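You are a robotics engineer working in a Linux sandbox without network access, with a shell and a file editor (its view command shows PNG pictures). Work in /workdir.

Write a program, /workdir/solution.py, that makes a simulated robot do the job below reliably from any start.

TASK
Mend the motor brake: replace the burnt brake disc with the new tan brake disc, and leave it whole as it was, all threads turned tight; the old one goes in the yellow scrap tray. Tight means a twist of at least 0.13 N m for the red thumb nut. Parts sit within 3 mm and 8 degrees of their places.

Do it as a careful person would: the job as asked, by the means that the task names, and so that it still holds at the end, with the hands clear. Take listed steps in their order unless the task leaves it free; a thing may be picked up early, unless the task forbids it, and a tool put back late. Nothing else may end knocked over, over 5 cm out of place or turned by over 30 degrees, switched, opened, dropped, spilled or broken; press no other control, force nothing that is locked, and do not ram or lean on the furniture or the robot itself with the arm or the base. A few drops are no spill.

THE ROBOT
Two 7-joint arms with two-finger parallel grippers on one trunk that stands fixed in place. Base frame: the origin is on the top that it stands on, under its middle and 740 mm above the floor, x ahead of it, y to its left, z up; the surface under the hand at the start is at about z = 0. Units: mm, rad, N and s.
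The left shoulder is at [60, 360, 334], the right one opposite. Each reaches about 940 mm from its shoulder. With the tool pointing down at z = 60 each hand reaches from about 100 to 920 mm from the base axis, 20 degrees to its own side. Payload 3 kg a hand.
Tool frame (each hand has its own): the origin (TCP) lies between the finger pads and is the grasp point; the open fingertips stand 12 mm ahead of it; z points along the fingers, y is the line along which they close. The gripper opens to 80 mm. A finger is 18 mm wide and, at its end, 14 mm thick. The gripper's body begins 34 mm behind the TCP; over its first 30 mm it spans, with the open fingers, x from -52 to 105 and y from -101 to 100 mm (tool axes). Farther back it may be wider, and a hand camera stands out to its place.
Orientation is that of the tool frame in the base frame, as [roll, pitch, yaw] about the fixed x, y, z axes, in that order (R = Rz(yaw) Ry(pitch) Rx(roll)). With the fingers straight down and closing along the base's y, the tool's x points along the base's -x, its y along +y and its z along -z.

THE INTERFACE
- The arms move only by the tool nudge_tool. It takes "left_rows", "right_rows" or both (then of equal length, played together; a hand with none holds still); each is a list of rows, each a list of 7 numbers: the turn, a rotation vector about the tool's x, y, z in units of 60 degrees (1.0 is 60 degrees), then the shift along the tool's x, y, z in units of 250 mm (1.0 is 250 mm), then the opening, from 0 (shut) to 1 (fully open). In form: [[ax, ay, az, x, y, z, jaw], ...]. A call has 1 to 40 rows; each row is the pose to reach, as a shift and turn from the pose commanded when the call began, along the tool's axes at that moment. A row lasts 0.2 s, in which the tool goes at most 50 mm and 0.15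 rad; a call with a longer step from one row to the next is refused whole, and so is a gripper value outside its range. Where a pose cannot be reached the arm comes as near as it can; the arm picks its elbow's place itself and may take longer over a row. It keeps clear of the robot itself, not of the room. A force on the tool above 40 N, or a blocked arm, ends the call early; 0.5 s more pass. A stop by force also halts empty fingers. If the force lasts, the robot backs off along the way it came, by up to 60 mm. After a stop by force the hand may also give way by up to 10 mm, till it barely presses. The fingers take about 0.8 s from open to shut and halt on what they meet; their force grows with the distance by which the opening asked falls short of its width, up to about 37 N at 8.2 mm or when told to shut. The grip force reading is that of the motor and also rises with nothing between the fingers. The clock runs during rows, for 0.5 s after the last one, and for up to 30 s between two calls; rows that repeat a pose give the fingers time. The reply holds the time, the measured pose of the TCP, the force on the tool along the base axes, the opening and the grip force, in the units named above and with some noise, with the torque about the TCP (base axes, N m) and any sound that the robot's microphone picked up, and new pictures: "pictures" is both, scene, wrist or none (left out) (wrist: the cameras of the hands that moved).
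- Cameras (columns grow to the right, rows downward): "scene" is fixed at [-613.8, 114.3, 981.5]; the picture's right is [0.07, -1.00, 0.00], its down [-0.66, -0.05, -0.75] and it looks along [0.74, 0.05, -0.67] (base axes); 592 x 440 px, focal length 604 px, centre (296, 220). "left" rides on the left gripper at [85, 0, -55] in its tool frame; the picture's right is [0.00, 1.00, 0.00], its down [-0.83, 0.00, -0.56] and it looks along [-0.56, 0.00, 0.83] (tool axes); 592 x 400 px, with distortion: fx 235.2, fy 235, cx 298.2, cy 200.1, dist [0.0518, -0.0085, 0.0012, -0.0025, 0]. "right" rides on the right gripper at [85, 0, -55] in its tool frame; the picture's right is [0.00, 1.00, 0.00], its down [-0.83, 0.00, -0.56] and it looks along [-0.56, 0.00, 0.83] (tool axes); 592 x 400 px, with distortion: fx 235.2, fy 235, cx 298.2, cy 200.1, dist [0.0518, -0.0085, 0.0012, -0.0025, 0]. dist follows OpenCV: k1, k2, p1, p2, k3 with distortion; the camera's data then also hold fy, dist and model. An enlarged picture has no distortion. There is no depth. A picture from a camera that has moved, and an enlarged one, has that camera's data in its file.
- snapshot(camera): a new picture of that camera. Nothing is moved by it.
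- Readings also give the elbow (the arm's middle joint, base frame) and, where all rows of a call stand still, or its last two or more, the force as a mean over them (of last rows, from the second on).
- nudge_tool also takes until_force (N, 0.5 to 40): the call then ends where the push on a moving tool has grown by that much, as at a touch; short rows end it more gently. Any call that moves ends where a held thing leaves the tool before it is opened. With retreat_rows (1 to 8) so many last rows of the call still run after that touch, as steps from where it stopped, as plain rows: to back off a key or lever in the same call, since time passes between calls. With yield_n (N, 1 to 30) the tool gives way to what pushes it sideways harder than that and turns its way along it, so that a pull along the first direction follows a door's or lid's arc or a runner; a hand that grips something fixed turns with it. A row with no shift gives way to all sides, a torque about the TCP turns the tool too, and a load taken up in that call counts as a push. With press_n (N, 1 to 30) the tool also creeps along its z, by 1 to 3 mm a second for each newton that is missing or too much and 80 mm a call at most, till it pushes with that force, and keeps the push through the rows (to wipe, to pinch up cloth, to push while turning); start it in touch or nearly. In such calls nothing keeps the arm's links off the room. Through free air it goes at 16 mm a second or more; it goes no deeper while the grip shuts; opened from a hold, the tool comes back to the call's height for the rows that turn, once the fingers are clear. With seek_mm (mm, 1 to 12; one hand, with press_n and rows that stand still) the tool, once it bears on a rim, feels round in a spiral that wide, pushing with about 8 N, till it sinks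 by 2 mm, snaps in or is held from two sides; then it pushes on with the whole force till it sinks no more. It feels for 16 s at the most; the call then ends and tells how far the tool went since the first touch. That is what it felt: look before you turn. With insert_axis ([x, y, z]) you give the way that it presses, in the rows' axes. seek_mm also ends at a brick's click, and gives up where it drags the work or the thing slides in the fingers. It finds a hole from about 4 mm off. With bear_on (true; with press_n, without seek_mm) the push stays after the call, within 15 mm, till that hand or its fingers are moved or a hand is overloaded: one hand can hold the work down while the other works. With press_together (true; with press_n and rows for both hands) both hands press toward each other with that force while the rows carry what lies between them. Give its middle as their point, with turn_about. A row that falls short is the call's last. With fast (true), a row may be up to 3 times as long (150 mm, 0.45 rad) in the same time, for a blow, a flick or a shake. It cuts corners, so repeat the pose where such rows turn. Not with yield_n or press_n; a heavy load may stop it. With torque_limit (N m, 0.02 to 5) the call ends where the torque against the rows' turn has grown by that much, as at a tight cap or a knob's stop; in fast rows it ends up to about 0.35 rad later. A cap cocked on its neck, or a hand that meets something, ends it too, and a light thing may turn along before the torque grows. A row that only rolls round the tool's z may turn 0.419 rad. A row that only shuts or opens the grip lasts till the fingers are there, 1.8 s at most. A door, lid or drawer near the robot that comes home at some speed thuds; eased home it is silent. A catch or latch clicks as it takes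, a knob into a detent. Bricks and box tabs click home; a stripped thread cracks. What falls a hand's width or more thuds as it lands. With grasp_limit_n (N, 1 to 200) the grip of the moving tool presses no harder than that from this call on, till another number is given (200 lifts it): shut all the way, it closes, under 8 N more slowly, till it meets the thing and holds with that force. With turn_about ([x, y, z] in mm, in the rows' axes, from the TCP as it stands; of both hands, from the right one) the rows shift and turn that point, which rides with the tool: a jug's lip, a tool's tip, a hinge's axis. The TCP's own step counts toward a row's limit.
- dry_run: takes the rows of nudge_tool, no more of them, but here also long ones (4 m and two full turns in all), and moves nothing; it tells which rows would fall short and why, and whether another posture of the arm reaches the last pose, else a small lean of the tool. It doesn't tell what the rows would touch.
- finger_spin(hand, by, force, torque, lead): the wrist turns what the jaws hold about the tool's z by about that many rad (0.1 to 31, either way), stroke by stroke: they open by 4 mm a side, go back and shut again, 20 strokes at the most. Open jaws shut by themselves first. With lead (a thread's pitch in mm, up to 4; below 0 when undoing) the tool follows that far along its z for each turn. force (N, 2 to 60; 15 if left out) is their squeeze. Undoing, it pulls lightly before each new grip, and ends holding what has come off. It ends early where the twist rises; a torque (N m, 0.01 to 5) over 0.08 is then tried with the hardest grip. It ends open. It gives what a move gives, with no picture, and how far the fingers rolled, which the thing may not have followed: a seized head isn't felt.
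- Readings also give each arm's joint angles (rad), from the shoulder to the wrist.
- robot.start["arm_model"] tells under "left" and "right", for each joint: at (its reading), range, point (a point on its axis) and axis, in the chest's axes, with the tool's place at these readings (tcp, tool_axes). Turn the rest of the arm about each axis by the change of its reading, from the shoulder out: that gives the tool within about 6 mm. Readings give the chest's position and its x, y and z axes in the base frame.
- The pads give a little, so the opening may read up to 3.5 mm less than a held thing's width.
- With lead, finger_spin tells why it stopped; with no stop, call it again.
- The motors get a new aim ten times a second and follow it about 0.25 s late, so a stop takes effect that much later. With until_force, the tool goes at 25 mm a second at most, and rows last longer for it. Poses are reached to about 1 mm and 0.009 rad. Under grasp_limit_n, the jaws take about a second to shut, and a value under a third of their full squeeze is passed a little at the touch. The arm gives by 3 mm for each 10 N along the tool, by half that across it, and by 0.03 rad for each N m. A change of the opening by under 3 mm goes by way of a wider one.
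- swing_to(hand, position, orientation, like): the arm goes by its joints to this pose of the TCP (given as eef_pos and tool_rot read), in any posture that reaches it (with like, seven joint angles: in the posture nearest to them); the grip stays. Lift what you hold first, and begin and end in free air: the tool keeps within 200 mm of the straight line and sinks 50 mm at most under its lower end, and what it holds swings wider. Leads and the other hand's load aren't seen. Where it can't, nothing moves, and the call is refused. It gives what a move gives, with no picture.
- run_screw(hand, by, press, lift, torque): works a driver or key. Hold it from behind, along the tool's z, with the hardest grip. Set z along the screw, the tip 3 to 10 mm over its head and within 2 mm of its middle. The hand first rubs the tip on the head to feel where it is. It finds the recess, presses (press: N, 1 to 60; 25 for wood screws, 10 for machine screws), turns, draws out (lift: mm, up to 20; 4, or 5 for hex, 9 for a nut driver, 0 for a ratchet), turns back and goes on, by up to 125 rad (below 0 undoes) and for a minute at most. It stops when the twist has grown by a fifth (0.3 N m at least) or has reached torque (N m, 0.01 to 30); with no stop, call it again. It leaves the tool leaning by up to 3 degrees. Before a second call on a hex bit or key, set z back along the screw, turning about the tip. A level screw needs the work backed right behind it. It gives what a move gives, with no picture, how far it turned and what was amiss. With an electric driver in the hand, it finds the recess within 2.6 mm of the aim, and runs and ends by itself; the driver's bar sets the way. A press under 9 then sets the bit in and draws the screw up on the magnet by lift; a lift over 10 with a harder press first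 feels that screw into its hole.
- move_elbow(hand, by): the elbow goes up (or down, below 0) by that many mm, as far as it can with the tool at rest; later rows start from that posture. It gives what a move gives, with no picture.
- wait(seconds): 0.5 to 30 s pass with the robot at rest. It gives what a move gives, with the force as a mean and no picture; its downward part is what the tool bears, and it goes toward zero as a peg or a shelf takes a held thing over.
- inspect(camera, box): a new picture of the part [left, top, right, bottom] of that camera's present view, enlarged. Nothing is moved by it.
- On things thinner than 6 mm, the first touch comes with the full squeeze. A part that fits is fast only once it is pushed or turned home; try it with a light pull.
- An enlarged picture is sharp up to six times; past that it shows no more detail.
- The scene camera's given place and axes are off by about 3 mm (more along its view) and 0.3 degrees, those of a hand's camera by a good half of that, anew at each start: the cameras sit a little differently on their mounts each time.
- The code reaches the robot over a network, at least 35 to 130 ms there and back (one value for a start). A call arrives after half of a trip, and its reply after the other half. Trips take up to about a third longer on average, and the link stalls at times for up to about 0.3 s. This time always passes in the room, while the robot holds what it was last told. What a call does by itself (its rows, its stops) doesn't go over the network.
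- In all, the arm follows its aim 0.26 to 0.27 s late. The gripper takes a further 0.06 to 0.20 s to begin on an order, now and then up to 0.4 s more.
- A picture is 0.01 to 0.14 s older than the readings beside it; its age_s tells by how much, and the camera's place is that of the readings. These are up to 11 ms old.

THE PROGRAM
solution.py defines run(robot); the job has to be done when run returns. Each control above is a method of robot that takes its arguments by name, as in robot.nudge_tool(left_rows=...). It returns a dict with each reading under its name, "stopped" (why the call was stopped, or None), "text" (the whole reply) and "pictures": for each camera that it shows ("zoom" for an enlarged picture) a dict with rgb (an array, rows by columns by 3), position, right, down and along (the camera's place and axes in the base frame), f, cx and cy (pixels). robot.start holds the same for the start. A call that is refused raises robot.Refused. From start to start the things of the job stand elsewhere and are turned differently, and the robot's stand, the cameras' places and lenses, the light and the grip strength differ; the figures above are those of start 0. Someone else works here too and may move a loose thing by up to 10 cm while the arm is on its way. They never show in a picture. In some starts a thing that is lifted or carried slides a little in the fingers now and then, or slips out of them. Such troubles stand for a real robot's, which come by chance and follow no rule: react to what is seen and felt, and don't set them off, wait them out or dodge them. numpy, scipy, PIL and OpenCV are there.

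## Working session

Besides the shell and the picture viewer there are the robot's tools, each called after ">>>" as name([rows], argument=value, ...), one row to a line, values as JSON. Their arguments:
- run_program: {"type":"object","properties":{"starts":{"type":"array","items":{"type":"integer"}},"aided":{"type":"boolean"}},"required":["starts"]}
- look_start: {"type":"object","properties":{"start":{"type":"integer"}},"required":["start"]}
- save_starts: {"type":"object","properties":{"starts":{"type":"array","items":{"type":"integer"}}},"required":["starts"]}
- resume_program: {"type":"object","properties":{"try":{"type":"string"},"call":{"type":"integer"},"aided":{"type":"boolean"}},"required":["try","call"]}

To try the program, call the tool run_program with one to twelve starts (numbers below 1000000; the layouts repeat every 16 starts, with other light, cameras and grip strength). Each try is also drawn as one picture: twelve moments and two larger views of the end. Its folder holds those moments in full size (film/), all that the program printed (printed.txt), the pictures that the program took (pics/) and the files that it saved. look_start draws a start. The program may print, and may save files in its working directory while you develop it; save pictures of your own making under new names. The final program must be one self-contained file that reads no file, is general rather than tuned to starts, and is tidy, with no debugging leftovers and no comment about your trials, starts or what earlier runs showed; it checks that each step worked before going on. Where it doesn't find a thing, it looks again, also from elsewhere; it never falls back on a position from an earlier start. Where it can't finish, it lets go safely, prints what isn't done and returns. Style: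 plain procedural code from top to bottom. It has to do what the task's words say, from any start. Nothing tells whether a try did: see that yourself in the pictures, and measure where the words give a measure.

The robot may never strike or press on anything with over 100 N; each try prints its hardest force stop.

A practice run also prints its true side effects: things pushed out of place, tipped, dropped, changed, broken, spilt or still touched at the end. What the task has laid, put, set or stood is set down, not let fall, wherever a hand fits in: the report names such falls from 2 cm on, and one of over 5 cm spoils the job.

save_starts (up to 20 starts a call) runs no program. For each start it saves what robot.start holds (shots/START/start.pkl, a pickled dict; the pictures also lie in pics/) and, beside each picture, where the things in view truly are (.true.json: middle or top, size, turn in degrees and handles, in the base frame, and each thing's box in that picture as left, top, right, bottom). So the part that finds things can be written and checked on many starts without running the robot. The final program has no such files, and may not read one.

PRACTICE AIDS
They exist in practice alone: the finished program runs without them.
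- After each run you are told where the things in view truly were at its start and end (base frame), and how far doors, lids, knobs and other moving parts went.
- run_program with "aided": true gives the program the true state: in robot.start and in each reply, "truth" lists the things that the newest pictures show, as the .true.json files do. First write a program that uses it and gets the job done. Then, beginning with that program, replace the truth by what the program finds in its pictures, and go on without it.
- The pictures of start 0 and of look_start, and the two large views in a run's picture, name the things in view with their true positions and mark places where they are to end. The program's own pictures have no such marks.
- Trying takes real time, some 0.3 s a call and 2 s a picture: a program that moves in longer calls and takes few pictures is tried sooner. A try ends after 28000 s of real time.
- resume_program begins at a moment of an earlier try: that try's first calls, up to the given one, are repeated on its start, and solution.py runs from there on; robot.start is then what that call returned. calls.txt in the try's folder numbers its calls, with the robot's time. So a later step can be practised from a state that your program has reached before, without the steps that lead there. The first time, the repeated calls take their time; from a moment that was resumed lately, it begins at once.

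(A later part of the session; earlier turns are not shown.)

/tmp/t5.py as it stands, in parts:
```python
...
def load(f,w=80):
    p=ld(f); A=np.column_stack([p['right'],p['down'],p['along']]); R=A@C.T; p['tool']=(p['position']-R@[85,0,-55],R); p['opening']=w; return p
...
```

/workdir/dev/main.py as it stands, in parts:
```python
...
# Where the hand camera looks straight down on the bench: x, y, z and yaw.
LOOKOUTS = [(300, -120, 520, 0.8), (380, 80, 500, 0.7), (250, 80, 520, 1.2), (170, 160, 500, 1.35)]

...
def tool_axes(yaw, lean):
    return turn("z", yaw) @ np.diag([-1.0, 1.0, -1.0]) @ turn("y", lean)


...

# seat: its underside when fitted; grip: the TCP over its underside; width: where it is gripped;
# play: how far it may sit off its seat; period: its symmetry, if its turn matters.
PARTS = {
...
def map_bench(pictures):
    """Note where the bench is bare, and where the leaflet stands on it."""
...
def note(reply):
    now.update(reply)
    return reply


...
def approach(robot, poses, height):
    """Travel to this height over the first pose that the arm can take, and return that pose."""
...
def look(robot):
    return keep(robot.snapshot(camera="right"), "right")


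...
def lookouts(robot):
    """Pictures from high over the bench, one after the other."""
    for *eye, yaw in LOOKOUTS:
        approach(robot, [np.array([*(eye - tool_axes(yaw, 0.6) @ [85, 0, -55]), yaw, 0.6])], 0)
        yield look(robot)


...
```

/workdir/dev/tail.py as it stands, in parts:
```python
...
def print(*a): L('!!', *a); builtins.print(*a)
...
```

```bash
cd /workdir && sed -n 420,960p dev/main.py
```

```text
    poses = path(hand(), goals, step)
    return all(play(robot, rows_for(poses[k:k + 40]), **options) for k in range(0, len(poses), 40))


def settle(robot, pose):
    """Correct the hand's place till it lies well within the arm's usual error."""
    for _ in range(5):
        move(robot, pose)
        if np.linalg.norm((hand() - pose)[:2]) < 0.35:
            return


def set_jaws(robot, opening):
    world["opening"] = opening
    play(robot, [[0, 0, 0, 0, 0, 0, opening / 80]])


def ways_to(goal):
    """Ways to a pose, each as low as is safe: straight there, then with the turn made over the brake."""
    start = hand()
    if np.abs(goal - start)[[0, 1]].max() < 8 and np.abs(goal - start)[3:].max() < 0.03:
        yield [goal]
        return
    routes = [[start, goal]]
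    if "cover" in seats:
        hub = seats["cover"][:2]
        yaws = np.clip([start[3], goal[3]], bearing(hub) - 1.75, bearing(hub) + 3.35)
        routes.append([start, np.array([*hub, 0, yaws[0], start[4]]), np.array([*hub, 0, yaws[1], goal[4]]), goal])
        if abs(goal[3] - start[3]) > 0.6 and min(np.linalg.norm(end[:2] - hub) for end in (start, goal)) < 300:
            routes.reverse()
    for route in routes:
        for z in np.arange(min(start[2], goal[2]), 460, 15):
            way = [np.array([*pose[:2], z, *pose[3:]]) for pose in route]
            way[0][2], way[-1][2] = max(z, start[2]), max(z, goal[2])
            if clearance(path(way[0], way, 20), max(world["opening"], now["right_grip_width"])) > 14:
                yield way + [goal]
                break


def approach(robot, poses, height):
    """Travel to this height over the first pose that the arm can take, and return that pose."""
    for pose in poses:
        for way in ways_to(raised(pose, height)):
            trial = path(hand(), way + [pose], 40)
            if "every row is in reach" in robot.dry_run(right_rows=rows_for(trial[::-1 - len(trial) // 40][::-1]))["text"]:
                if not move(robot, *way):
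                    raise RuntimeError("the hand met something on its way")
                if np.linalg.norm((hand() - way[-1])[:3]) < 6:
                    return pose
                break
    raise RuntimeError("the hand cannot get there")


def free_poses(pose_at, opening, skip, leans, yaw):
    """Poses pose_at(yaw, lean) that keep clear, best first: upright, roomy and near the given yaw."""
    rated = []
    for lean in leans:
        for swing in np.arange(-1.75, 3.4, np.pi / 36):
            pose = pose_at(bearing(pose_at(0, 0)) + swing, lean)
            room = clearance([pose], opening, skip) if in_reach(pose) else 0
            if room > 2:
                cost = 5 * abs(lean - leans[0]) + 12 / min(room, 30) + 0.2 * abs(pose[3] - yaw) + 0.1 * (swing - 0.5) ** 2
                rated.append((cost, pose))
    return [pose for _, pose in sorted(rated, key=lambda pair: pair[0])]


# ---------------------------------------------------------------- looking

def keep(reply, name):
    note(reply)
    return dict(reply["pictures"][name], tool=tool(), opening=now["right_grip_width"])


def look(robot):
    return keep(robot.snapshot(camera="right"), "right")


def zoom(robot, point, radius):
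    """An enlarged picture of a ball of this radius about a point."""
    (position, axes), lens = tool(), world["lens"]
    back = axes @ lens["tool"][1].T
    view = dict(lens, position=position + back @ (lens["position"] - lens["tool"][0]),
                **{key: back @ lens[key] for key in ("right", "down", "along")})
    size = np.array(lens["rgb"].shape[1::-1])
    half = np.clip(radius * lens["f"] / ((point - view["position"]) @ view["along"]) / size[1], 1 / 12, 0.5) * size
    middle = np.clip(project(view, point), half, size - half)
    return keep(robot.inspect(camera="right", box=[int(v) for v in (*(middle - half), *(middle + half))]), "zoom")


def lookouts(robot):
    """Pictures from high over the bench, one after the other."""
    for *eye, yaw in LOOKOUTS:
        approach(robot, [np.array([*(eye - tool_axes(yaw, 0.6) @ [85, 0, -55]), yaw, 0.6])], 0)
        yield look(robot)


def search(robot, name, wrong):
    """Find a loose thing roughly: from here, or else from high over the bench."""
    taken = wrong + [place for other, place in places.items() if other != name]
    at = spot(kind_of(name), [look(robot)], taken)
    if at is None:
        at = spot(kind_of(name), list(lookouts(robot)), taken)
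    if at is None:
        raise RuntimeError(f"the {name} is nowhere to be seen")
    return np.array([*at, 0, 0])


def measure(robot, name, place):
    """The exact place of a part that stands upright about here, or None."""
    kind, part = kind_of(name), PARTS[kind_of(name)]
    picture = zoom(robot, place[:3] + part["height"] / 2 * UP, 1.15 * part["radius"] + 12)
    yaw = place[3] + wrap(plate_turn(picture, place) - place[3], THIRD) if kind == "plate" else place[3]
    spread = [8, 8, 0, 0, 0, 0.2 * (kind == "plate")]
    origin, axes, share = fit_outline([picture], part["outline"], place[:3], turn("z", yaw), spread, 8)
    if share < 0.6:
        return None
    return np.array([*origin, square_turn([picture], origin, np.eye(3)) if kind == "disc" else np.arctan2(axes[1, 0], axes[0, 0])])


def locate_tray(robot, pictures):
    at = spot("tray", pictures)
    if at is None:
        pictures = list(lookouts(robot))
        at = spot("tray", pictures)
    if at is None:
        raise RuntimeError("the tray is nowhere to be seen")
    outlines = []
    for picture in pictures:
        labels = cv2.connectedComponents(plan_view(picture, 28)["warm"].astype(np.uint8))[1]
        cells = GRID[(labels == labels[tuple(((at - GRID[0, 0]) / CELL).astype(int))]) & (labels > 0)]
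        if len(cells):
            outlines.append(cv2.minAreaRect(cells.astype(np.float32)))
    middle, size, degrees = min(outlines, key=lambda box: np.abs(np.sort(box[1]) - [120, 140]).sum())
    solids["tray"] = solid(middle, 8, 31, np.radians(degrees), (63, 53) if size[0] > size[1] else (53, 63))


# ---------------------------------------------------------------- taking and putting

def grip_pose(kind, place, yaw, lean):
    """The pose that has the pads' lower half on the part's hub and the fingertips just over its flange."""
    height = PARTS[kind]["grip"] - 12 + 6 * np.cos(lean) + 9 * abs(np.sin(lean))
    return np.array([*(place[:3] + height * UP - 6 * tool_axes(yaw, lean)[:, 2]), yaw, lean])


def carry_pose(place, yaw, lean):
    """The pose that has the held part at this place."""
    return np.array([*(place[:3] - tool_axes(yaw, lean) @ held["at"]), yaw, lean])


def held_place():
    position, axes = tool()
    part_axes = axes @ held["axes"]
    return np.array([*(position + axes @ held["at"]), np.arctan2(part_axes[1, 0], part_axes[0, 0])])


def grasp(robot, name):
    """Shut the jaws on a part and note how it lies in them."""
    set_jaws(robot, 0)
    if abs(now["right_grip_width"] - PARTS[kind_of(name)]["width"]) > 2.5:
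        raise RuntimeError(f"the fingers did not close on the {name}")
    (position, axes), place = tool(), places.pop(name)
    held.update(name=name, at=axes.T @ (place[:3] - position) * [1, 0, 1], axes=axes.T @ turn("z", place[3]), lean=hand()[4])


def release(robot):
    name, place = held["name"], held_place()
    held.clear()
    places[name] = place
    set_jaws(robot, PARTS[kind_of(name)]["opening"])
    move(robot, raised(hand(), 30))


def pick(robot, name, leans=LEANS):
    """Look where a part is now, and take hold of it."""
    kind, part, wrong = kind_of(name), PARTS[kind_of(name)], []
    set_jaws(robot, part["opening"])
    for _ in range(8):
        if name not in places:
            places[name] = search(robot, name, wrong)
        place = places[name]
        skip = [name] + (world["fixed"] + [other for other in places if places[other][2] > 40] if place[2] > 40 else [])
        poses = free_poses(lambda yaw, lean: grip_pose(kind, place, yaw, lean), part["opening"], skip, leans, hand()[3])
        pose = approach(robot, poses, 60)
        found = place if place[2] > 40 and kind != "cover" else measure(robot, name, place)
        if found is None:
            wrong.append(places.pop(name))
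            continue
        places[name] = found
        if np.linalg.norm((found - place)[:2]) < 3:
            pose = grip_pose(kind, found, *pose[3:])
            if not move(robot, raised(pose, 24), step=12) or not move(robot, pose, step=4, until_force=6):
                raise RuntimeError(f"the hand met something over the {name}")
            return grasp(robot, name)
    raise RuntimeError(f"the {name} was not found")


def lower(robot, pose):
    """Lower the held part till it bears; tell whether that was at the expected height."""
    if move(robot, raised(pose, 5), step=5, until_force=4):
        if move(robot, raised(pose, -14), step=1.5, until_force=3):
            return False
    return hand()[2] < pose[2] + 6


def parking_poses(name):
    """Poses that stand the held part on bare bench, within easy reach and out of the way; best first."""
    radius, cells = PARTS[kind_of(name)]["radius"], GRID[::5, ::5]

    def distance(point):
        return np.linalg.norm(cells - point[:2], axis=-1)

    reach, brake = distance(world["shoulder"]), distance(seats["cover"])
    good = (world["room"][::5, ::5] > max(radius, 35) + 12) & (world["edge"][::5, ::5] > 125) & (reach > 350) & (reach < 760)
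    good &= (brake > radius + 140) & (distance(solids["mast"][0]) > 200) & (distance(solids["left arm"][0]) > 230)
    good &= gap(np.dstack([cells, 0 * reach]), solids["tray"]) > radius + 35
    cost = brake / 100 + (np.maximum(430 - reach, 0) + np.maximum(reach - 670, 0)) / 40
    for other, place in places.items():
        good &= distance(place) > radius + PARTS[kind_of(other)]["radius"] + 40
    for point in [solids["tray"][0]] + [place for other, place in places.items() if other == "disc"]:
        cost += np.maximum(radius + 130 - distance(point), 0) / 25
    for point in world["occupied"]:
        good &= distance(point) > radius + 70
    for cell in cells[good][np.argsort(cost[good])]:
        swing = np.clip(hand()[3] - bearing(cell), -0.8, 2.0)
        for change in (0, -0.4, 0.4, -0.8, 0.8, -1.3, 1.3):
            pose = carry_pose(np.array([*cell, 0]), bearing(cell) + swing + change, held["lean"])
            if in_reach(pose) and -1 < swing + change < 2.2 and clearance([pose], PARTS[kind_of(name)]["opening"]) > 14:
                yield pose
                break


def park(robot):
    """Stand the held part on a free spot of the bench."""
    name = held["name"]
    for _ in range(4):
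        pose = approach(robot, parking_poses(name), 35)
        if lower(robot, pose):
            release(robot)
            places[name][2] = 0
            return
        world["occupied"].append(pose[:2])
    raise RuntimeError(f"there is no free spot for the {name}")


def insert(robot, seat, entry, force):
    """Set the held part on its seat; entry is the height at which its underside meets the fit."""
    name = held["name"]
    period = PARTS[kind_of(name)]["period"] or np.pi / 12
    match = hand()[3] + wrap(seat[3] - held_place()[3])
    yaws = match + period * np.arange(-24, 25)
    yaws = sorted(yaws, key=lambda yaw: abs(yaw - hand()[3]) + (0 if name == "disc" else 9 * abs(wrap(yaw - match))))
    skip = world["fixed"] + [other for other in places if places[other][2] > 40]
    poses = (carry_pose(seat, yaw, 0) for yaw in yaws)
    pose = approach(robot, (pose for pose in poses if in_reach(pose) and clearance([pose], 60, skip) > 5), 128 - seat[2])
    feel_in(robot, pose, entry - seat[2], force)


def feel_in(robot, pose, depth, force):
    """Lower the held part into its fit, trying round about where it stands up on an edge."""
    for k in range(14):
        aim = pose + [*(0.55 * np.sqrt(k) * heading(2.4 * k)[:2]), 0, 0, 0]
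        if hand()[2] > aim[2] + depth + 5:
            move(robot, raised(aim, depth + 3), step=5, until_force=force)
        settle(robot, raised(aim, max(depth + 2, hand()[2] - aim[2] + 2 * (k > 0))))
        move(robot, raised(aim, -5), step=2.5, until_force=force)
        if hand()[2] < pose[2] + 2:
            return
        move(robot, raised(hand(), max(aim[2] + depth + 2 - hand()[2], 2)))
    raise RuntimeError(f"the {held['name']} does not go on")


# ---------------------------------------------------------------- the nuts

def nut_pose(robot, name, rise, side):
    """Travel over a nut's stud; return the pose there at one end of the stroke."""
    seat, axis = seats[name], seats["plate"]
    inward = np.arctan2(*(axis - seat)[1::-1])
    yaws = sorted(inward + np.pi * np.arange(-2, 3), key=lambda yaw: abs(yaw - bearing(seat) - 0.8))
    place = seat + [0, 0, rise, 0]
    ends = [[grip_pose("nut", place, yaw + end * STROKE / 2, 0) for end in (side, 0, -side)] for yaw in yaws]
    skip = world["fixed"] + list(seats)
    return approach(robot, [poses[0] for poses in ends if all(map(in_reach, poses)) and clearance(poses, 27, skip) > 5], 30)


def strokes(robot, way, count, press=0, **options):
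    """Turn the nut between the open fingers (way 1 does it up) and end with it gripped."""
    rows, gape = [], PARTS["nut"]["opening"] / 80
    for _ in range(count):
        rolls = [[0, 0, way * STROKE * k / 4 * 3 / np.pi, 0, 0, press / 250] for k in range(5)]
        rows += [[0] * 7] + [roll + [0] for roll in rolls[0 if press else 1:]]
        back = [roll + [gape] for roll in rolls[::-1]]
        rows += back
    world["opening"] = 0
    return play(robot, rows[:-len(back)], **options)


def comes_off(robot):
    """Pull lightly at the gripped nut and tell whether it follows."""
    start = hand()
    move(robot, raised(start, 3.5), step=2)
    return hand()[2] - start[2] > 2.2 and now["right_contact_force"][2] > -3


def ready_stroke(robot, pose):
    set_jaws(robot, PARTS["nut"]["opening"])
    back = hand()[3] - pose[3]
    count = int(abs(back) / 0.41) + 1
    play(robot, [[0, 0, back * k / count * 3 / np.pi, 0, 0, 0, world["opening"] / 80] for k in range(1, count + 1)])
    move(robot, pose)


def unscrew(robot, name):
    set_jaws(robot, PARTS["nut"]["opening"])
    pose = nut_pose(robot, name, 0, -1)
    if not move(robot, raised(pose, places[name][2] - seats[name][2]), step=4, until_force=6):
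        raise RuntimeError(f"the hand met something over the {name}")
    for _ in range(14):
        strokes(robot, -1, 4)
        places[name][2] = min(places[name][2] + 4 * STROKE / (2 * np.pi), seats[name][2] + 6.2)
        if abs(now["right_grip_width"] - PARTS["nut"]["width"]) > 2.5:
            del places[name]
            raise RuntimeError(f"the {name} is not on its stud")
        if places[name][2] > seats[name][2] + 6:
            low = hand()[2]
            if comes_off(robot):
                places[name][2] += hand()[2] - low
                return grasp(robot, name)
        ready_stroke(robot, raised(pose, places[name][2] - seats[name][2]))
    raise RuntimeError(f"the {name} does not come off")


def screw_on(robot, name):
    """Start the held nut on its stud, run it down and tighten it."""
    pose = nut_pose(robot, name, 6.2, 1)
    feel_in(robot, carry_pose(seats[name] + [0, 0, 6.2, 0], pose[3], 0), 7, 4)
    held.clear()
    places[name] = seats[name] + [0, 0, 6.2, 0]
    move(robot, raised(hand(), 0.5))
    for _ in range(4):
        strokes(robot, 1, 3, press=1.2)
        if not comes_off(robot):
            break
        move(robot, raised(hand(), -5), step=1.5, until_force=3)
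        ready_stroke(robot, pose)
    else:
        raise RuntimeError(f"the {name} does not take the thread")
    rise = 5.4
    for _ in range(12):
        ready_stroke(robot, raised(pose, rise - 6.2))
        rise = max(rise - 4 * STROKE / (2 * np.pi), 0)
        if not strokes(robot, 1, 4, torque_limit=0.09):
            break
    for _ in range(8):
        ready_stroke(robot, raised(pose, rise - 6.2))
        set_jaws(robot, 0)
        rows = [[0, 0, STROKE * k / 34 * 3 / np.pi, 0, 0, 0, 0] for k in range(1, 35)]
        if not play(robot, rows, torque_limit=TWIST) and "torque" in now["stopped"]:
            places[name] = seats[name].copy()
            set_jaws(robot, PARTS["nut"]["opening"])
            return move(robot, raised(hand(), 30))
    raise RuntimeError(f"the {name} does not get tight")


# ---------------------------------------------------------------- the job

def survey(robot):
    """Stand the left arm aside and look the bench over."""
    pictures = [dict(robot.start["pictures"][side]) for side in ("left", "right")]
    note(robot.nudge_tool(left_rows=[[0, 0, 0, 0, 0, -0.16 * k, 1] for k in (1, 2, 3)],
                          right_rows=[[0, 0, 0, 0, 0, -0.12 * k, 1] for k in (1, 2, 3)]))
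    aside = solids["left arm"][0] + 480 * heading(1.65)[:2]
    note(robot.swing_to(hand="left", position=[*aside, 620], orientation=[np.pi, 0, 1.65 - np.pi],
                        like=[-1.65, -0.1, 0, 1.5, 0, 1.8, 0]))
    overhead = list(lookouts(robot))
    map_bench(pictures + overhead)
    locate_tray(robot, overhead)
    brake = spot("brake", overhead)
    if brake is None:
        raise RuntimeError("the brake is nowhere to be seen")
    seats["cover"] = np.array([*brake, PARTS["cover"]["seat"], 0])
    places["cover"] = seats["cover"].copy()
    solids["brake"] = solid(brake, 72, 130)
    disc = spot("disc", overhead)
    if disc is not None:
        places["disc"] = np.array([*disc, 0, 0])


def take_off(robot, name):
    if not held:
        pick(robot, name)
    if name == "cover" and "plate" not in seats:
        seats[name] = held_place() * [1, 1, 0, 1] + [0, 0, PARTS[name]["seat"], 0]
    park(robot)


def measure_brake(robot):
    """Find the open brake's axis and studs, and with them the error of the camera's mount."""
    centre, pictures = seats["cover"][:3] * [1, 1, 0], []
    set_jaws(robot, 80)
    for swing, aside, height in ((1.6, 60, 215), (3.0, 80, 165), (1.0, 85, 160), (-0.2, 60, 270), (-1.4, 70, 175)):
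        yaw = bearing(centre) + swing
        approach(robot, [np.array([*(centre + (85 - aside) * heading(yaw) + height * UP), yaw, 0])], 0)
        pictures.append(zoom(robot, centre + 100 * UP, 76))
    values, at = level_view(pictures[0], "red", centre + 102 * UP, np.eye(3), 62)
    yaw = np.angle(np.sum((values > 0.22) * np.exp(3j * np.angle(at)))) / 3
    outline = [ring(9.75, 93.3, 103.3, "red", STUD_RADIUS * heading(k * THIRD)) for k in range(3)]
    outline += [ring(23.85, 108, 109.8, "dark"), ring(10.85, 109.8, 124.1, "light")]
    spread = [5, 5, 0, 0, 0, 0.1, 1.7, 1.7, 1.7, 0.003, 0.003, 0.003]
    centre, axes, share = fit_outline(pictures, outline, centre, turn("z", yaw), spread, 4)
    if share < 0.6:
        world["mount"] = np.zeros(6)
        raise RuntimeError("the open brake does not look as it should")
    yaw = np.arctan2(axes[1, 0], axes[0, 0])
    solids.update(brake=solid(centre, 68, 78), foot=solid(centre, 82, 12), shaft=solid(centre, 10, 122))
    seats["cover"][:2] = centre[:2]
    for name in ("wheel", "plate", "disc old"):
        seats[name] = np.array([*centre[:2], PARTS[kind_of(name)]["seat"], yaw])
    for k, name in enumerate(NUTS):
        seats[name] = np.array([*(centre + STUD_RADIUS * heading(yaw + k * THIRD))[:2], PARTS["nut"]["seat"], 0])
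        solids[f"stud {k}"] = solid(seats[name], 7, 105)
    places.update({name: seat.copy() for name, seat in seats.items() if name != "cover"})
    world["fixed"] = ["brake", "foot", "shaft", "stud 0", "stud 1", "stud 2"]


def remove_nut(robot, name):
    if not held and name in places and places[name][2] > 40:
        unscrew(robot, name)
    take_off(robot, name)


def measure_square(robot):
    """Find how the shaft's square is turned, from the hole of the disc on it."""
    seat, pictures = seats["disc old"], []
    for swing in (1.4, 0.6, -0.2):
        yaw = bearing(seat) + swing
        approach(robot, [np.array([*(seat[:3] + 65 * heading(yaw) + 100 * UP), yaw, 0])], 0)
        pictures.append(zoom(robot, seat[:3] + 18 * UP, 20))
    seats["disc"] = np.array([*seat[:3], square_turn(pictures, seat[:3], np.eye(3))])


def scrap_old_disc(robot):
    name = "disc old"

    def tray_poses(pose_at, leans):
        middle, _, _, axes, _, _ = solids["tray"]
        spots = [np.array([*(middle + axes @ shift), 4]) for shift in ((0, 0), (14, 0), (-14, 0), (0, 14), (0, -14))]
        return [pose for at in spots for pose in free_poses(lambda yaw, lean: pose_at(at, yaw, lean), 38, ["tray", name], leans, bearing(at))]

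    if not held:
        plans = tray_poses(lambda at, yaw, lean: grip_pose("disc", at, yaw, lean), LEANS)
        pick(robot, name, sorted(LEANS, key=lambda lean: abs(lean - plans[0][4])) if plans else LEANS)
    for _ in range(4):
        before = solids["tray"][0]
        pose = approach(robot, tray_poses(carry_pose, [held["lean"] + lean for lean in LEANS[:5]]), 125)
        locate_tray(robot, [look(robot)])
        if np.linalg.norm(solids["tray"][0] - before) < 10:
            move(robot, raised(pose, 35), step=15)
            if lower(robot, pose):
                release(robot)
                del places[name]
                return
    raise RuntimeError("the old disc does not go into the tray")


def pick_upright(robot, name):
    """Take a part with the hand upright, by way of a free spot if it stands in a tight one."""
    for _ in range(3):
        if not held:
            pick(robot, name)
        if abs(held["lean"]) < 0.05:
            return
        park(robot)
    raise RuntimeError(f"the {name} cannot be taken upright")


def refit(robot, name):
    pick_upright(robot, name)
    insert(robot, seats[name], {"disc": 97, "plate": 104, "wheel": 121, "cover": 78}[name], 8)
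    release(robot)
    places[name] = seats[name].copy()


def refit_nut(robot, name):
    pick_upright(robot, name)
    screw_on(robot, name)


def withdraw(robot):
    """Set down what is still held, open the hand and lift it clear."""
    if held:
        move(robot, raised(hand(), -hand()[2]), step=3, until_force=4)
        release(robot)
    set_jaws(robot, min(now["right_grip_width"] + 10, 80))
    move(robot, raised(hand(), max(260 - hand()[2], 0)))


JOB = [
    ("look the bench over", survey),
    ("take off the cover", take_off, "cover"),
    ("measure the brake", measure_brake),
    ("take off the code wheel", take_off, "wheel"),
    *[(f"take off {name}", remove_nut, name) for name in NUTS],
    ("take off the pressure plate", take_off, "plate"),
    ("measure the shaft's square", measure_square),
    ("put the burnt disc in the tray", scrap_old_disc),
    ("fit the new disc", refit, "disc"),
    ("refit the pressure plate", refit, "plate"),
    *[(f"refit and tighten {name}", refit_nut, name) for name in NUTS],
    ("refit the code wheel", refit, "wheel"),
    ("refit the cover", refit, "cover"),
]


def attempt(robot, text, step, *arguments):
    """Do one step of the job, beginning it anew after a trouble; tell whether it got done."""
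    for _ in range(5):
        try:
            step(robot, *arguments)
            return True
        except (RuntimeError, robot.Refused) as trouble:
            print(f"{text}: {trouble}")
            if not held:
                withdraw(robot)
    return False


def begin(robot):
    note(robot.start)
    left, right = (np.add(robot.start["arm_model"][side]["point"][0], now["chest position"])[:2] for side in ("left", "right"))
    world.update(shoulder=right, mount=np.zeros(6), opening=80, lens=keep(robot.start, "right"), occupied=[], fixed=["brake"])
    solids.update({"mast": solid((0, 0), 45, 100), "left arm": solid(left, 60, 400)})


def run(robot):
    begin(robot)
    for done, entry in enumerate(JOB):
        if not attempt(robot, *entry):
            print("Not done:", ", ".join(text for text, *_ in JOB[done:]))
            break
    withdraw(robot)
```

```bash
cd /workdir && cat dev/tail.py dev/build.py dev/pk.py dev/mont.py; nproc; free -g
```

```text
# ======================= development hooks =======================
import pickle, base64, zlib, time, builtins, traceback, functools
np.set_printoptions(precision=2, suppress=True, linewidth=200)
_log = open('log.txt', 'w'); _n = [CALL0]; _depth = [0]; _wall = [1e9]
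def L(*a): builtins.print(f"{_n[0]:4d} {now.get('time', 0):6.1f}" + ' ' * _depth[0], *a, file=_log, flush=True)
def print(*a): L('!!', *a); builtins.print(*a)
def T(r, names=None):
    t = r.get('truth'); t = t['things'] if isinstance(t, dict) else t
    return [x for x in t or [] if not names or any(n in x['name'] for n in names)]
class Proxy:
    def __init__(s, r): s.r = r; s.start = r.start; s.Refused = r.Refused
    def __getattr__(s, k):
        def f(**kw):
            _n[0] += 1
            r = getattr(s.r, k)(**kw)
            if k == 'dry_run':
                if 'every row' not in r['text']: L('dry', r['text'][28:120])
                return r
            e = r.get('right_elbow')
            if e: _wall[0] = min(_wall[0], (844 - e[0] + e[1]) / 1.414)
            snd = {a: b for a, b in r.items() if 'sound' in a or 'heard' in a or 'micro' in a}
            if r.get('stopped') or snd or (VERBOSE and k == 'nudge_tool'):
                L('  >', len(kw.get('right_rows', [])), {a: b for a, b in kw.items() if 'rows' not in a}, (r.get('stopped') or '')[11:75], snd or '', r['right_eef_pos'], 'F', r['right_contact_force'], 'T', r['right_wrist_torque'][2], 'w', r['right_grip_width'])
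            if k == 'inspect':
                for x in T(r):
                    if x['name'] not in ('leaflet', 'wing nut', 'brk scrap') and np.linalg.norm(np.array(x.get('centre', [0, 0])[:2]) - r['right_eef_pos'][:2]) < 90:
                        L('  true', x['name'], x.get('centre'), x.get('yaw'), x.get('tilt'))
            return r
        return f
def _trace(name, show=lambda a, r: r):
    fn = globals()[name]
    @functools.wraps(fn)
    def g(*a, **k):
        _depth[0] += 1
        try: r = fn(*a, **k)
        finally: _depth[0] -= 1
        L(name, show(a, r)); return r
    globals()[name] = g
_trace('fit_outline', lambda a, r: (r[0], np.degrees(Rotation.from_matrix(r[1]).as_rotvec()), round(r[2], 2)))
_trace('approach', lambda a, r: (r, 'elbow', now['right_elbow'], 'q', np.round(now['right_joint angles'], 1)))
_trace('search'); _trace('lower', lambda a, r: (r, hand()[2] - a[1][2])); _trace('comes_off', lambda a, r: (r, now['right_contact_force']))
_trace('square_turn', lambda a, r: np.degrees(r)); _trace('locate_tray', lambda a, r: solids['tray'][0])
_trace('grasp', lambda a, r: (a[1], held['at'], now['right_grip_width'], now['right_grip_force'], now['right_contact_force']))
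_trace('feel_in', lambda a, r: hand() - a[1]); _trace('measure_brake', lambda a, r: (world['mount'] * [1, 1, 1, 1e3, 1e3, 1e3], seats['plate']))
_pics = [0]; _keep = keep
def keep(reply, name):
    p = _keep(reply, name); _pics[0] += 1
    pickle.dump((dict(p), world.get('mount'), dict(held), T(reply)), open(f'pic_{_n[0]:04d}.pkl', 'wb')); return p
def run(robot):
    robot = Proxy(robot); t0 = time.time()
    if STATE:
        note(robot.start)
        for d, v in zip((world, solids, places, seats, held), pickle.loads(zlib.decompress(base64.b64decode(STATE)))): d.update(v)
    else: begin(robot)
    try:
        if EXTRA: return extra(robot)
        for i, entry in enumerate(JOB):
            if i < FIRST or i > LAST: continue
            L('=====', i, entry[0], f'real {time.time() - t0:.0f} wall {_wall[0]:.0f}')
            if not attempt(robot, *entry): print('Not done:', entry[0]); break
            pickle.dump((_n[0], (world, solids, places, seats, held)), open(f'state_{i + 1}.pkl', 'wb'))
        withdraw(robot); L('===== end', f'real {time.time() - t0:.0f} wall {_wall[0]:.0f}')
    except Exception: L(traceback.format_exc()); builtins.print('CRASH')
"""build.py [clean] [state=runs/x/state_k.pkl] [last=k] [first=k] [v] [extra=file]"""
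import sys,pickle,zlib,base64,numpy as np
a=dict((x.split('=')+[1])[:2] for x in sys.argv[1:])
s=open('/workdir/dev/main.py').read()
if 'clean' not in a:
    st,call,first='',0,0
    if 'state' in a:
        call,d=pickle.load(open(a['state'],'rb')); first=int(a['state'].split('state_')[1][:-4])
        for k in('room','edge'): d[0][k]=d[0][k].round().astype(np.int16)
        d[0]['lens']={k:v for k,v in d[0]['lens'].items() if k not in('warm','cool','light','dark','red')}; d[0]['lens']['rgb']=np.zeros_like(d[0]['lens']['rgb'])
        st=base64.b64encode(zlib.compress(pickle.dumps(d,protocol=4),9)).decode(); print('resume at call',call,'step',first)
    s+=f"\n\nSTATE={st!r}\nCALL0={call}\nFIRST={a.get('first',first)}\nLAST={a.get('last',99)}\nVERBOSE={'v' in a}\nEXTRA={'extra' in a}\n"+open('/workdir/dev/tail.py').read()
    if 'extra' in a: s+=open(a['extra']).read()
open('/workdir/solution.py','w').write(s); compile(s,'s','exec'); print(len(s))
import sys,pickle
from PIL import Image, ImageDraw
fs=sys.argv[2:]; cols=int(sys.argv[1]); rows=(len(fs)+cols-1)//cols
W=Image.new('RGB',(592*cols,400*rows))
for i,f in enumerate(fs):
    W.paste(Image.fromarray(pickle.load(open(f,'rb'))['rgb']),(592*(i%cols),400*(i//cols))); ImageDraw.Draw(W).text((592*(i%cols)+4,400*(i//cols)+4),f.split('/')[-1],fill=(255,0,255))
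W.save('/workdir/pics/m.png')
import sys,glob
from PIL import Image, ImageDraw
def mont(fs,out='/workdir/pics/m.png',cols=3):
    rows=(len(fs)+cols-1)//cols
    ims=[Image.open(f) for f in fs]
    w=max(i.width for i in ims); h=max(i.height for i in ims)
    W=Image.new('RGB',(w*cols,h*rows))
    for i,(f,im) in enumerate(zip(fs,ims)):
        W.paste(im,(w*(i%cols),h*(i//cols))); ImageDraw.Draw(W).text((w*(i%cols)+4,h*(i//cols)+4),f.split('/')[-1],fill=(255,0,255))
    W.save(out)
if __name__=='__main__':
    a=sys.argv[1:]; cols=3
    if a[0].isdigit(): cols=int(a[0]); a=a[1:]
    mont(a,cols=cols)
2
               total        used        free      shared  buff/cache   available
Mem:               3           0           3           0           0           3
Swap:              0           0           0
```

```bash
cd /workdir && python3 - <<'E'
s=open('dev/main.py').read()
s=s.replace("(170, 160, 500, 1.35)]","(185, 135, 500, 1.35)]")
s=s.replace('''    """Pictures from high over the bench, one after the other."""
    for *eye, yaw in LOOKOUTS:
        approach(robot, [np.array([*(eye - tool_axes(yaw, 0.6) @ [85, 0, -55]), yaw, 0.6])], 0)
        yield look(robot)
''','''    """Pictures from high over the bench."""
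    pictures = []
    for *eye, yaw in LOOKOUTS:
        pose = np.array([*(eye - tool_axes(yaw, 0.6) @ [85, 0, -55]), yaw, 0.6])
        approach(robot, [pose + [back, -back, 0, 0, 0] for back in (0, 20, 40, 60)], 0)
        pictures.append(look(robot))
    return pictures
''')
s=s.replace("list(lookouts(robot))","lookouts(robot)")
s=s.replace('''def survey(robot):
    """Stand the left arm aside and look the bench over."""
    pictures = [dict(robot.start["pictures"][side]) for side in ("left", "right")]
    note(''','''def make_room(robot):
    """Lift both hands and stand the left arm aside."""
    note(''')
s=s.replace('''                        like=[-1.65, -0.1, 0, 1.5, 0, 1.8, 0]))
    overhead = lookouts(robot)
    map_bench(pictures + overhead)
''','''                        like=[-1.65, -0.1, 0, 1.5, 0, 1.8, 0]))


def survey(robot):
    """Find the bare bench, the tray, the brake and the new disc."""
    overhead = lookouts(robot)
    map_bench([dict(robot.start["pictures"][side]) for side in ("left", "right")] + overhead)
''')
s=s.replace('''    ("look the bench over", survey),''','''    ("make room", make_room),
    ("look the bench over", survey),''')
s=s.replace('''where it is gripped;
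# play: how far it may sit off its seat; period:''','''where it is gripped;
# opening: of the jaws round it; period:''')
open('dev/main.py','w').write(s)
E
python3 dev/build.py last=4
```

```text
47859
```

>>> run_program(starts=[0,6,8,9], aided=true)

```text
start 0: the program ran to its end; ended at 22 s after 18 calls; force stops 0; side effects: none; picture: runs/020_start0/film.png
truly, at the start (base frame, mm): tan brake disc middle [360.0, 115.0, 10.0], turned -164.0 degrees; brake cover middle [293.0, 187.0, 112.0], turned -135.0 degrees; brk scrap top [202.0, -4.0, 4.0], turned -135.0 degrees; leaflet middle [612.0, 23.0, 133.0], turned -130.0 degrees; wing nut middle [356.0, -16.0, 10.0], turned -147.0 degrees
truly, at the end (base frame, mm): tan brake disc middle [360.0, 115.0, 10.0], turned -164.0 degrees; brake cover middle [293.0, 187.0, 112.0], turned -135.0 degrees; brk scrap top [202.0, -4.0, 4.0], turned -135.0 degrees; wing nut middle [356.0, -16.0, 10.0], turned -147.0 degrees; yellow scrap tray middle [202.0, -4.0, 15.0], turned -135.0 degrees; leaflet middle [612.0, 23.0, 133.0], turned -130.0 degrees
CRASH

start 6: the program ran to its end; ended at 20 s after 18 calls; force stops 0; side effects: none; picture: runs/020_start6/film.png
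truly, at the start (base frame, mm): tan brake disc middle [372.0, 241.0, 10.0], turned -140.0 degrees; brake cover middle [293.0, 187.0, 112.0], turned -135.0 degrees; brk scrap top [93.0, 137.0, 4.0], turned 160.0 degrees; leaflet middle [635.0, 96.0, 133.0], turned -141.0 degrees; wing nut middle [356.0, -16.0, 10.0], turned -147.0 degrees
truly, at the end (base frame, mm): tan brake disc middle [372.0, 241.0, 10.0], turned -140.0 degrees; brake cover middle [293.0, 187.0, 112.0], turned -135.0 degrees; brk scrap top [93.0, 137.0, 4.0], turned 160.0 degrees; yellow scrap tray middle [93.0, 137.0, 15.0], turned 160.0 degrees; wing nut middle [356.0, -16.0, 10.0], turned -147.0 degrees; leaflet middle [635.0, 96.0, 133.0], turned -141.0 degrees
CRASH

start 8: the program ran to its end; ended at 20 s after 18 calls; force stops 0; side effects: none; picture: runs/020_start8/film.png
truly, at the start (base frame, mm): tan brake disc middle [165.0, 152.0, 10.0], turned -172.0 degrees; brake cover middle [293.0, 187.0, 112.0], turned -135.0 degrees; brk scrap top [202.0, -4.0, 4.0], turned -135.0 degrees; leaflet middle [694.0, 206.0, 133.0], turned -137.0 degrees; wing nut middle [356.0, -16.0, 10.0], turned -147.0 degrees
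truly, at the end (base frame, mm): tan brake disc middle [165.0, 152.0, 10.0], turned -172.0 degrees; brake cover middle [293.0, 187.0, 112.0], turned -135.0 degrees; brk scrap top [202.0, -4.0, 4.0], turned -135.0 degrees; yellow scrap tray middle [202.0, -4.0, 15.0], turned -135.0 degrees; wing nut middle [356.0, -16.0, 10.0], turned -147.0 degrees; leaflet middle [694.0, 206.0, 133.0], turned -137.0 degrees
CRASH

start 9: the program ran to its end; ended at 22 s after 18 calls; force stops 0; side effects: none; picture: runs/020_start9/film.png
truly, at the start (base frame, mm): tan brake disc middle [363.0, 128.0, 10.0], turned -64.0 degrees; brake cover middle [223.0, 117.0, 112.0], turned -135.0 degrees; brk scrap top [131.0, -74.0, 4.0], turned -135.0 degrees; leaflet middle [581.0, -57.0, 133.0], turned -135.0 degrees
truly, at the end (base frame, mm): tan brake disc middle [363.0, 128.0, 10.0], turned -64.0 degrees; brake cover middle [223.0, 117.0, 112.0], turned -135.0 degrees; brk scrap top [131.0, -74.0, 4.0], turned -135.0 degrees; wing nut middle [285.0, -87.0, 10.0], turned -147.0 degrees; yellow scrap tray middle [131.0, -74.0, 15.0], turned -135.0 degrees; leaflet middle [581.0, -57.0, 133.0], turned -135.0 degrees
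CRASH
```

```bash
cd /workdir && tail -30 runs/020_start0/log.txt
```

```text
   4    8.0 approach (array([327.24, -91.95, 426.61,   0.8 ,   0.6 ]), 'elbow', [76.1, -332.4, 659.0], 'q', array([ 0.6, -0.2,  0.2,  2. ,  0. ,  1.9, -0. ]))
   7   10.9 approach (array([409.9 , 105.19, 406.61,   0.7 ,   0.6 ]), 'elbow', [221.8, -186.4, 559.0], 'q', array([0.7, 0.6, 0.2, 1.1, 0. , 2.1, 0.3]))
  10   13.3 approach (array([264.17, 116.44, 426.61,   1.2 ,   0.6 ]), 'elbow', [148.8, -206.9, 612.4], 'q', array([ 0.9,  0.3,  0.4,  1.4, -0.1,  2.1,  0. ]))
  13   15.5 approach (array([193.56, 173.15, 406.61,   1.35,   0.6 ]), 'elbow', [139.1, -170.8, 589.7], 'q', array([ 1. ,  0.4,  0.5,  1.3, -0.1,  2.1,  0.1]))
  14   15.5 locate_tray [204.25  -3.25]
  14   15.5 ===== 2 take off the cover real 23 wall 281
  17   21.7 approach (array([297.55, 183.98, 144.  ,   1.33,   0.  ]), 'elbow', [152.1, -216.2, 611.7], 'q', array([ 0.8,  0.3,  0.3,  2. , -0.1,  0.8, -0.1]))
  18   21.7 Traceback (most recent call last):
  File "solution.py", line 1036, in run
    if not attempt(robot, *entry): print('Not done:', entry[0]); break
           ~~~~~~~^^^^^^^^^^^^^^^
  File "solution.py", line 944, in attempt
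    step(robot, *arguments)
    ~~~~^^^^^^^^^^^^^^^^^^^
  File "solution.py", line 815, in take_off
    pick(robot, name)
    ~~~~^^^^^^^^^^^^^
  File "solution.py", line 606, in pick
    found = place if place[2] > 40 and kind != "cover" else measure(robot, name, place)
                                                            ~~~~~~~^^^^^^^^^^^^^^^^^^^^
  File "solution.py", line 533, in measure
    picture = zoom(robot, place[:3] + part["height"] / 2 * UP, 1.15 * part["radius"] + 12)
  File "solution.py", line 506, in zoom
    return keep(robot.inspect(camera="right", box=[int(v) for v in (*(middle - half), *(middle + half))]), "zoom")
                ~~~~~~~~~~~~~^^^^^^^^^^^^^^^^^^^^^^^^^^^^^^^^^^^^^^^^^^^^^^^^^^^^^^^^^^^^^^^^^^^^^^^^^^^^
  File "solution.py", line 1002, in f
    if x['name'] not in ('leaflet', 'wing nut', 'brk scrap') and np.linalg.norm(np.array(x.get('centre', [0, 0])[:2]) - r['right_eef_pos'][:2]) < 90:
                                                                                                                        ~^^^^^^^^^^^^^^^^^
KeyError: 'right_eef_pos'
```

```bash
cd /workdir && sed -i "s/- r\['right_eef_pos'\]\[:2\]) < 90/- now['right_eef_pos'][:2]) < 90/" dev/tail.py && python3 - <<'E'
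import pickle
p=pickle.load(open('/workdir/runs/020_start0/pic_0014.pkl','rb'))
print(p[3])
E
python3 dev/build.py last=4
```

```text
[{'name': 'tan brake disc', 'centre': [360.0, 115.0, 10.0], 'size': [56.0, 56.0, 19.0], 'yaw': -164.0, 'tilt': 0, 'foot_top_z': [0.0, 19.0]}, {'name': 'brake cover', 'centre': [293.0, 187.0, 112.0], 'size': [135.0, 135.0, 79.0], 'yaw': -135.0, 'tilt': 0, 'foot_top_z': [72.0, 151.0]}, {'name': 'brk scrap', 'top': [202.0, -4.0, 4.0], 'size': [134.0, 114.0], 'yaw': -135.0}, {'name': 'yellow scrap tray', 'centre': [202.0, -4.0, 15.0], 'size': [140.0, 120.0, 30.0], 'yaw': -135.0, 'tilt': 0, 'foot_top_z': [0.0, 30.0]}]
47861
```

>>> run_program(starts=[0,6,8,9], aided=true)

```text
start 0: the program ran to its end; ended at 58 s after 51 calls; force stops 0; side effects: none; picture: runs/021_start0/film.png
truly, at the start (base frame, mm): tan brake disc middle [360.0, 115.0, 10.0], turned -164.0 degrees; brake cover middle [293.0, 187.0, 112.0], turned -135.0 degrees; brk scrap top [202.0, -4.0, 4.0], turned -135.0 degrees; leaflet middle [612.0, 23.0, 133.0], turned -130.0 degrees; wing nut middle [356.0, -16.0, 10.0], turned -147.0 degrees
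truly, at the end (base frame, mm): tan brake disc middle [360.0, 115.0, 10.0], turned -164.0 degrees; brake cover middle [293.0, 187.0, 112.0], turned -135.0 degrees; brk scrap top [202.0, -4.0, 4.0], turned -135.0 degrees; yellow scrap tray middle [202.0, -4.0, 15.0], turned -135.0 degrees
take off the cover: the hand cannot get there
take off the cover: the hand cannot get there
take off the cover: the hand cannot get there
take off the cover: the hand cannot get there
take off the cover: the hand cannot get there
Not done: take off the cover

start 6: the program ran to its end; ended at 52 s after 51 calls; force stops 0; side effects: none; picture: runs/021_start6/film.png
truly, at the start (base frame, mm): tan brake disc middle [372.0, 241.0, 10.0], turned -140.0 degrees; brake cover middle [293.0, 187.0, 112.0], turned -135.0 degrees; brk scrap top [93.0, 137.0, 4.0], turned 160.0 degrees; leaflet middle [635.0, 96.0, 133.0], turned -141.0 degrees; wing nut middle [356.0, -16.0, 10.0], turned -147.0 degrees
truly, at the end (base frame, mm): tan brake disc middle [372.0, 241.0, 10.0], turned -140.0 degrees; brake cover middle [293.0, 187.0, 112.0], turned -135.0 degrees; brk scrap top [93.0, 137.0, 4.0], turned 160.0 degrees; yellow scrap tray middle [93.0, 137.0, 15.0], turned 160.0 degrees
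take off the cover: the hand cannot get there
take off the cover: the hand cannot get there
take off the cover: the hand cannot get there
take off the cover: the hand cannot get there
take off the cover: the hand cannot get there
Not done: take off the cover

start 8: the program ran to its end; ended at 53 s after 51 calls; force stops 0; side effects: none; picture: runs/021_start8/film.png
truly, at the start (base frame, mm): tan brake disc middle [165.0, 152.0, 10.0], turned -172.0 degrees; brake cover middle [293.0, 187.0, 112.0], turned -135.0 degrees; brk scrap top [202.0, -4.0, 4.0], turned -135.0 degrees; leaflet middle [694.0, 206.0, 133.0], turned -137.0 degrees; wing nut middle [356.0, -16.0, 10.0], turned -147.0 degrees
truly, at the end (base frame, mm): tan brake disc middle [165.0, 152.0, 10.0], turned -172.0 degrees; brake cover middle [293.0, 187.0, 112.0], turned -135.0 degrees; brk scrap top [202.0, -4.0, 4.0], turned -135.0 degrees; yellow scrap tray middle [202.0, -4.0, 15.0], turned -135.0 degrees
take off the cover: the hand cannot get there
take off the cover: the hand cannot get there
take off the cover: the hand cannot get there
take off the cover: the hand cannot get there
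take off the cover: the hand cannot get there
Not done: take off the cover

start 9: the program ran to its end; ended at 57 s after 51 calls; force stops 0; side effects: none; picture: runs/021_start9/film.png
truly, at the start (base frame, mm): tan brake disc middle [363.0, 128.0, 10.0], turned -64.0 degrees; brake cover middle [223.0, 117.0, 112.0], turned -135.0 degrees; brk scrap top [131.0, -74.0, 4.0], turned -135.0 degrees; leaflet middle [581.0, -57.0, 133.0], turned -135.0 degrees
truly, at the end (base frame, mm): tan brake disc middle [363.0, 128.0, 10.0], turned -64.0 degrees; brake cover middle [223.0, 117.0, 112.0], turned -135.0 degrees; brk scrap top [131.0, -74.0, 4.0], turned -135.0 degrees
take off the cover: the hand cannot get there
take off the cover: the hand cannot get there
take off the cover: the hand cannot get there
take off the cover: the hand cannot get there
take off the cover: the hand cannot get there
Not done: take off the cover
```

```bash
cd /workdir && tail -n +6 runs/021_start0/log.txt | cut -c1-220 | head -30; python3 - <<'E'
import pickle,glob
from PIL import Image
fs=sorted(glob.glob('/workdir/runs/021_start0/pic_*.pkl'))
print(fs)
ims=[pickle.load(open(f,'rb'))[0]['rgb'] for f in fs]
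W=Image.new('RGB',(592*3,800))
for i,im in enumerate(ims[4:10]): W.paste(Image.fromarray(im),(592*(i%3),400*(i//3)))
W.save('/workdir/pics/m.png')
E
```

```text
  13   15.5 approach (array([193.56, 173.15, 406.61,   1.35,   0.6 ]), 'elbow', [140.6, -171.0, 589.2], 'q', array([ 1. ,  0.4,  0.5,  1.3, -0.1,  2.1,  0.1]))
  14   15.5 locate_tray [204.25  -3.25]
  14   15.5 ===== 2 take off the cover real 20 wall 281
  17   22.0 approach (array([297.35, 184.4 , 144.  ,   1.33,   0.  ]), 'elbow', [155.0, -215.8, 608.9], 'q', array([ 0.8,  0.3,  0.3,  2. , -0.1,  0.8, -0.1]))
  18   22.0   true brake cover [293.0, 187.0, 112.0] -135.0 0
  18   22.0 fit_outline (array([295.49, 187.77,  72.  ]), array([0., 0., 0.]), np.float64(0.42))
  19   22.0 search [311.5  276.78   0.     0.  ]
  21   25.6 approach (array([311.75, 278.88,  74.4 ,   1.45,   0.36]), 'elbow', [230.4, -106.0, 442.3], 'q', array([ 0.8,  1. ,  0.7,  1.1, -0.6,  1.5,  0. ]))
  22   25.6 fit_outline (array([310.75, 276.78,   0.  ]), array([0., 0., 0.]), np.float64(0.01))
  25   32.0  approach (array([327.24, -91.95, 426.61,   0.8 ,   0.6 ]), 'elbow', [51.8, -309.7, 658.6], 'q', array([ 0.1, -0.2,  0.7,  2. ,  0.1,  1.9, -0.1]))
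  28   35.0  approach (array([409.9 , 105.19, 406.61,   0.7 ,   0.6 ]), 'elbow', [256.8, -212.4, 546.5], 'q', array([ 0.4,  0.7,  0.7,  1. , -0.2,  2.1,  0.4]))
  31   37.5  approach (array([264.17, 116.44, 426.61,   1.2 ,   0.6 ]), 'elbow', [185.6, -222.3, 602.8], 'q', array([ 0.5,  0.4,  0.9,  1.4, -0.2,  2.1,  0.2]))
  34   39.6  approach (array([193.56, 173.15, 406.61,   1.35,   0.6 ]), 'elbow', [182.3, -171.0, 570.3], 'q', array([ 0.7,  0.6,  0.9,  1.3, -0.3,  2.1,  0.2]))
  35   39.6 search [271.37 216.05   0.     0.  ]
  35   39.6 !! take off the cover: the hand cannot get there
  38   43.4 !! take off the cover: the hand cannot get there
  41   46.8 !! take off the cover: the hand cannot get there
  44   50.2 !! take off the cover: the hand cannot get there
  47   53.6 !! take off the cover: the hand cannot get there
  49   56.0 !! Not done: take off the cover
  51   57.9 ===== end real 66 wall 265
['/workdir/runs/021_start0/pic_0000.pkl', '/workdir/runs/021_start0/pic_0005.pkl', '/workdir/runs/021_start0/pic_0008.pkl', '/workdir/runs/021_start0/pic_0011.pkl', '/workdir/runs/021_start0/pic_0014.pkl', '/workdir/runs/021_start0/pic_0018.pkl', '/workdir/runs/021_start0/pic_0019.pkl', '/workdir/runs/021_start0/pic_0022.pkl', '/workdir/runs/021_start0/pic_0023.pkl', '/workdir/runs/021_start0/pic_0026.pkl', '/workdir/runs/021_start0/pic_0029.pkl', '/workdir/runs/021_start0/pic_0032.pkl', '/workdir/runs/021_start0/pic_0035.pkl']
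```

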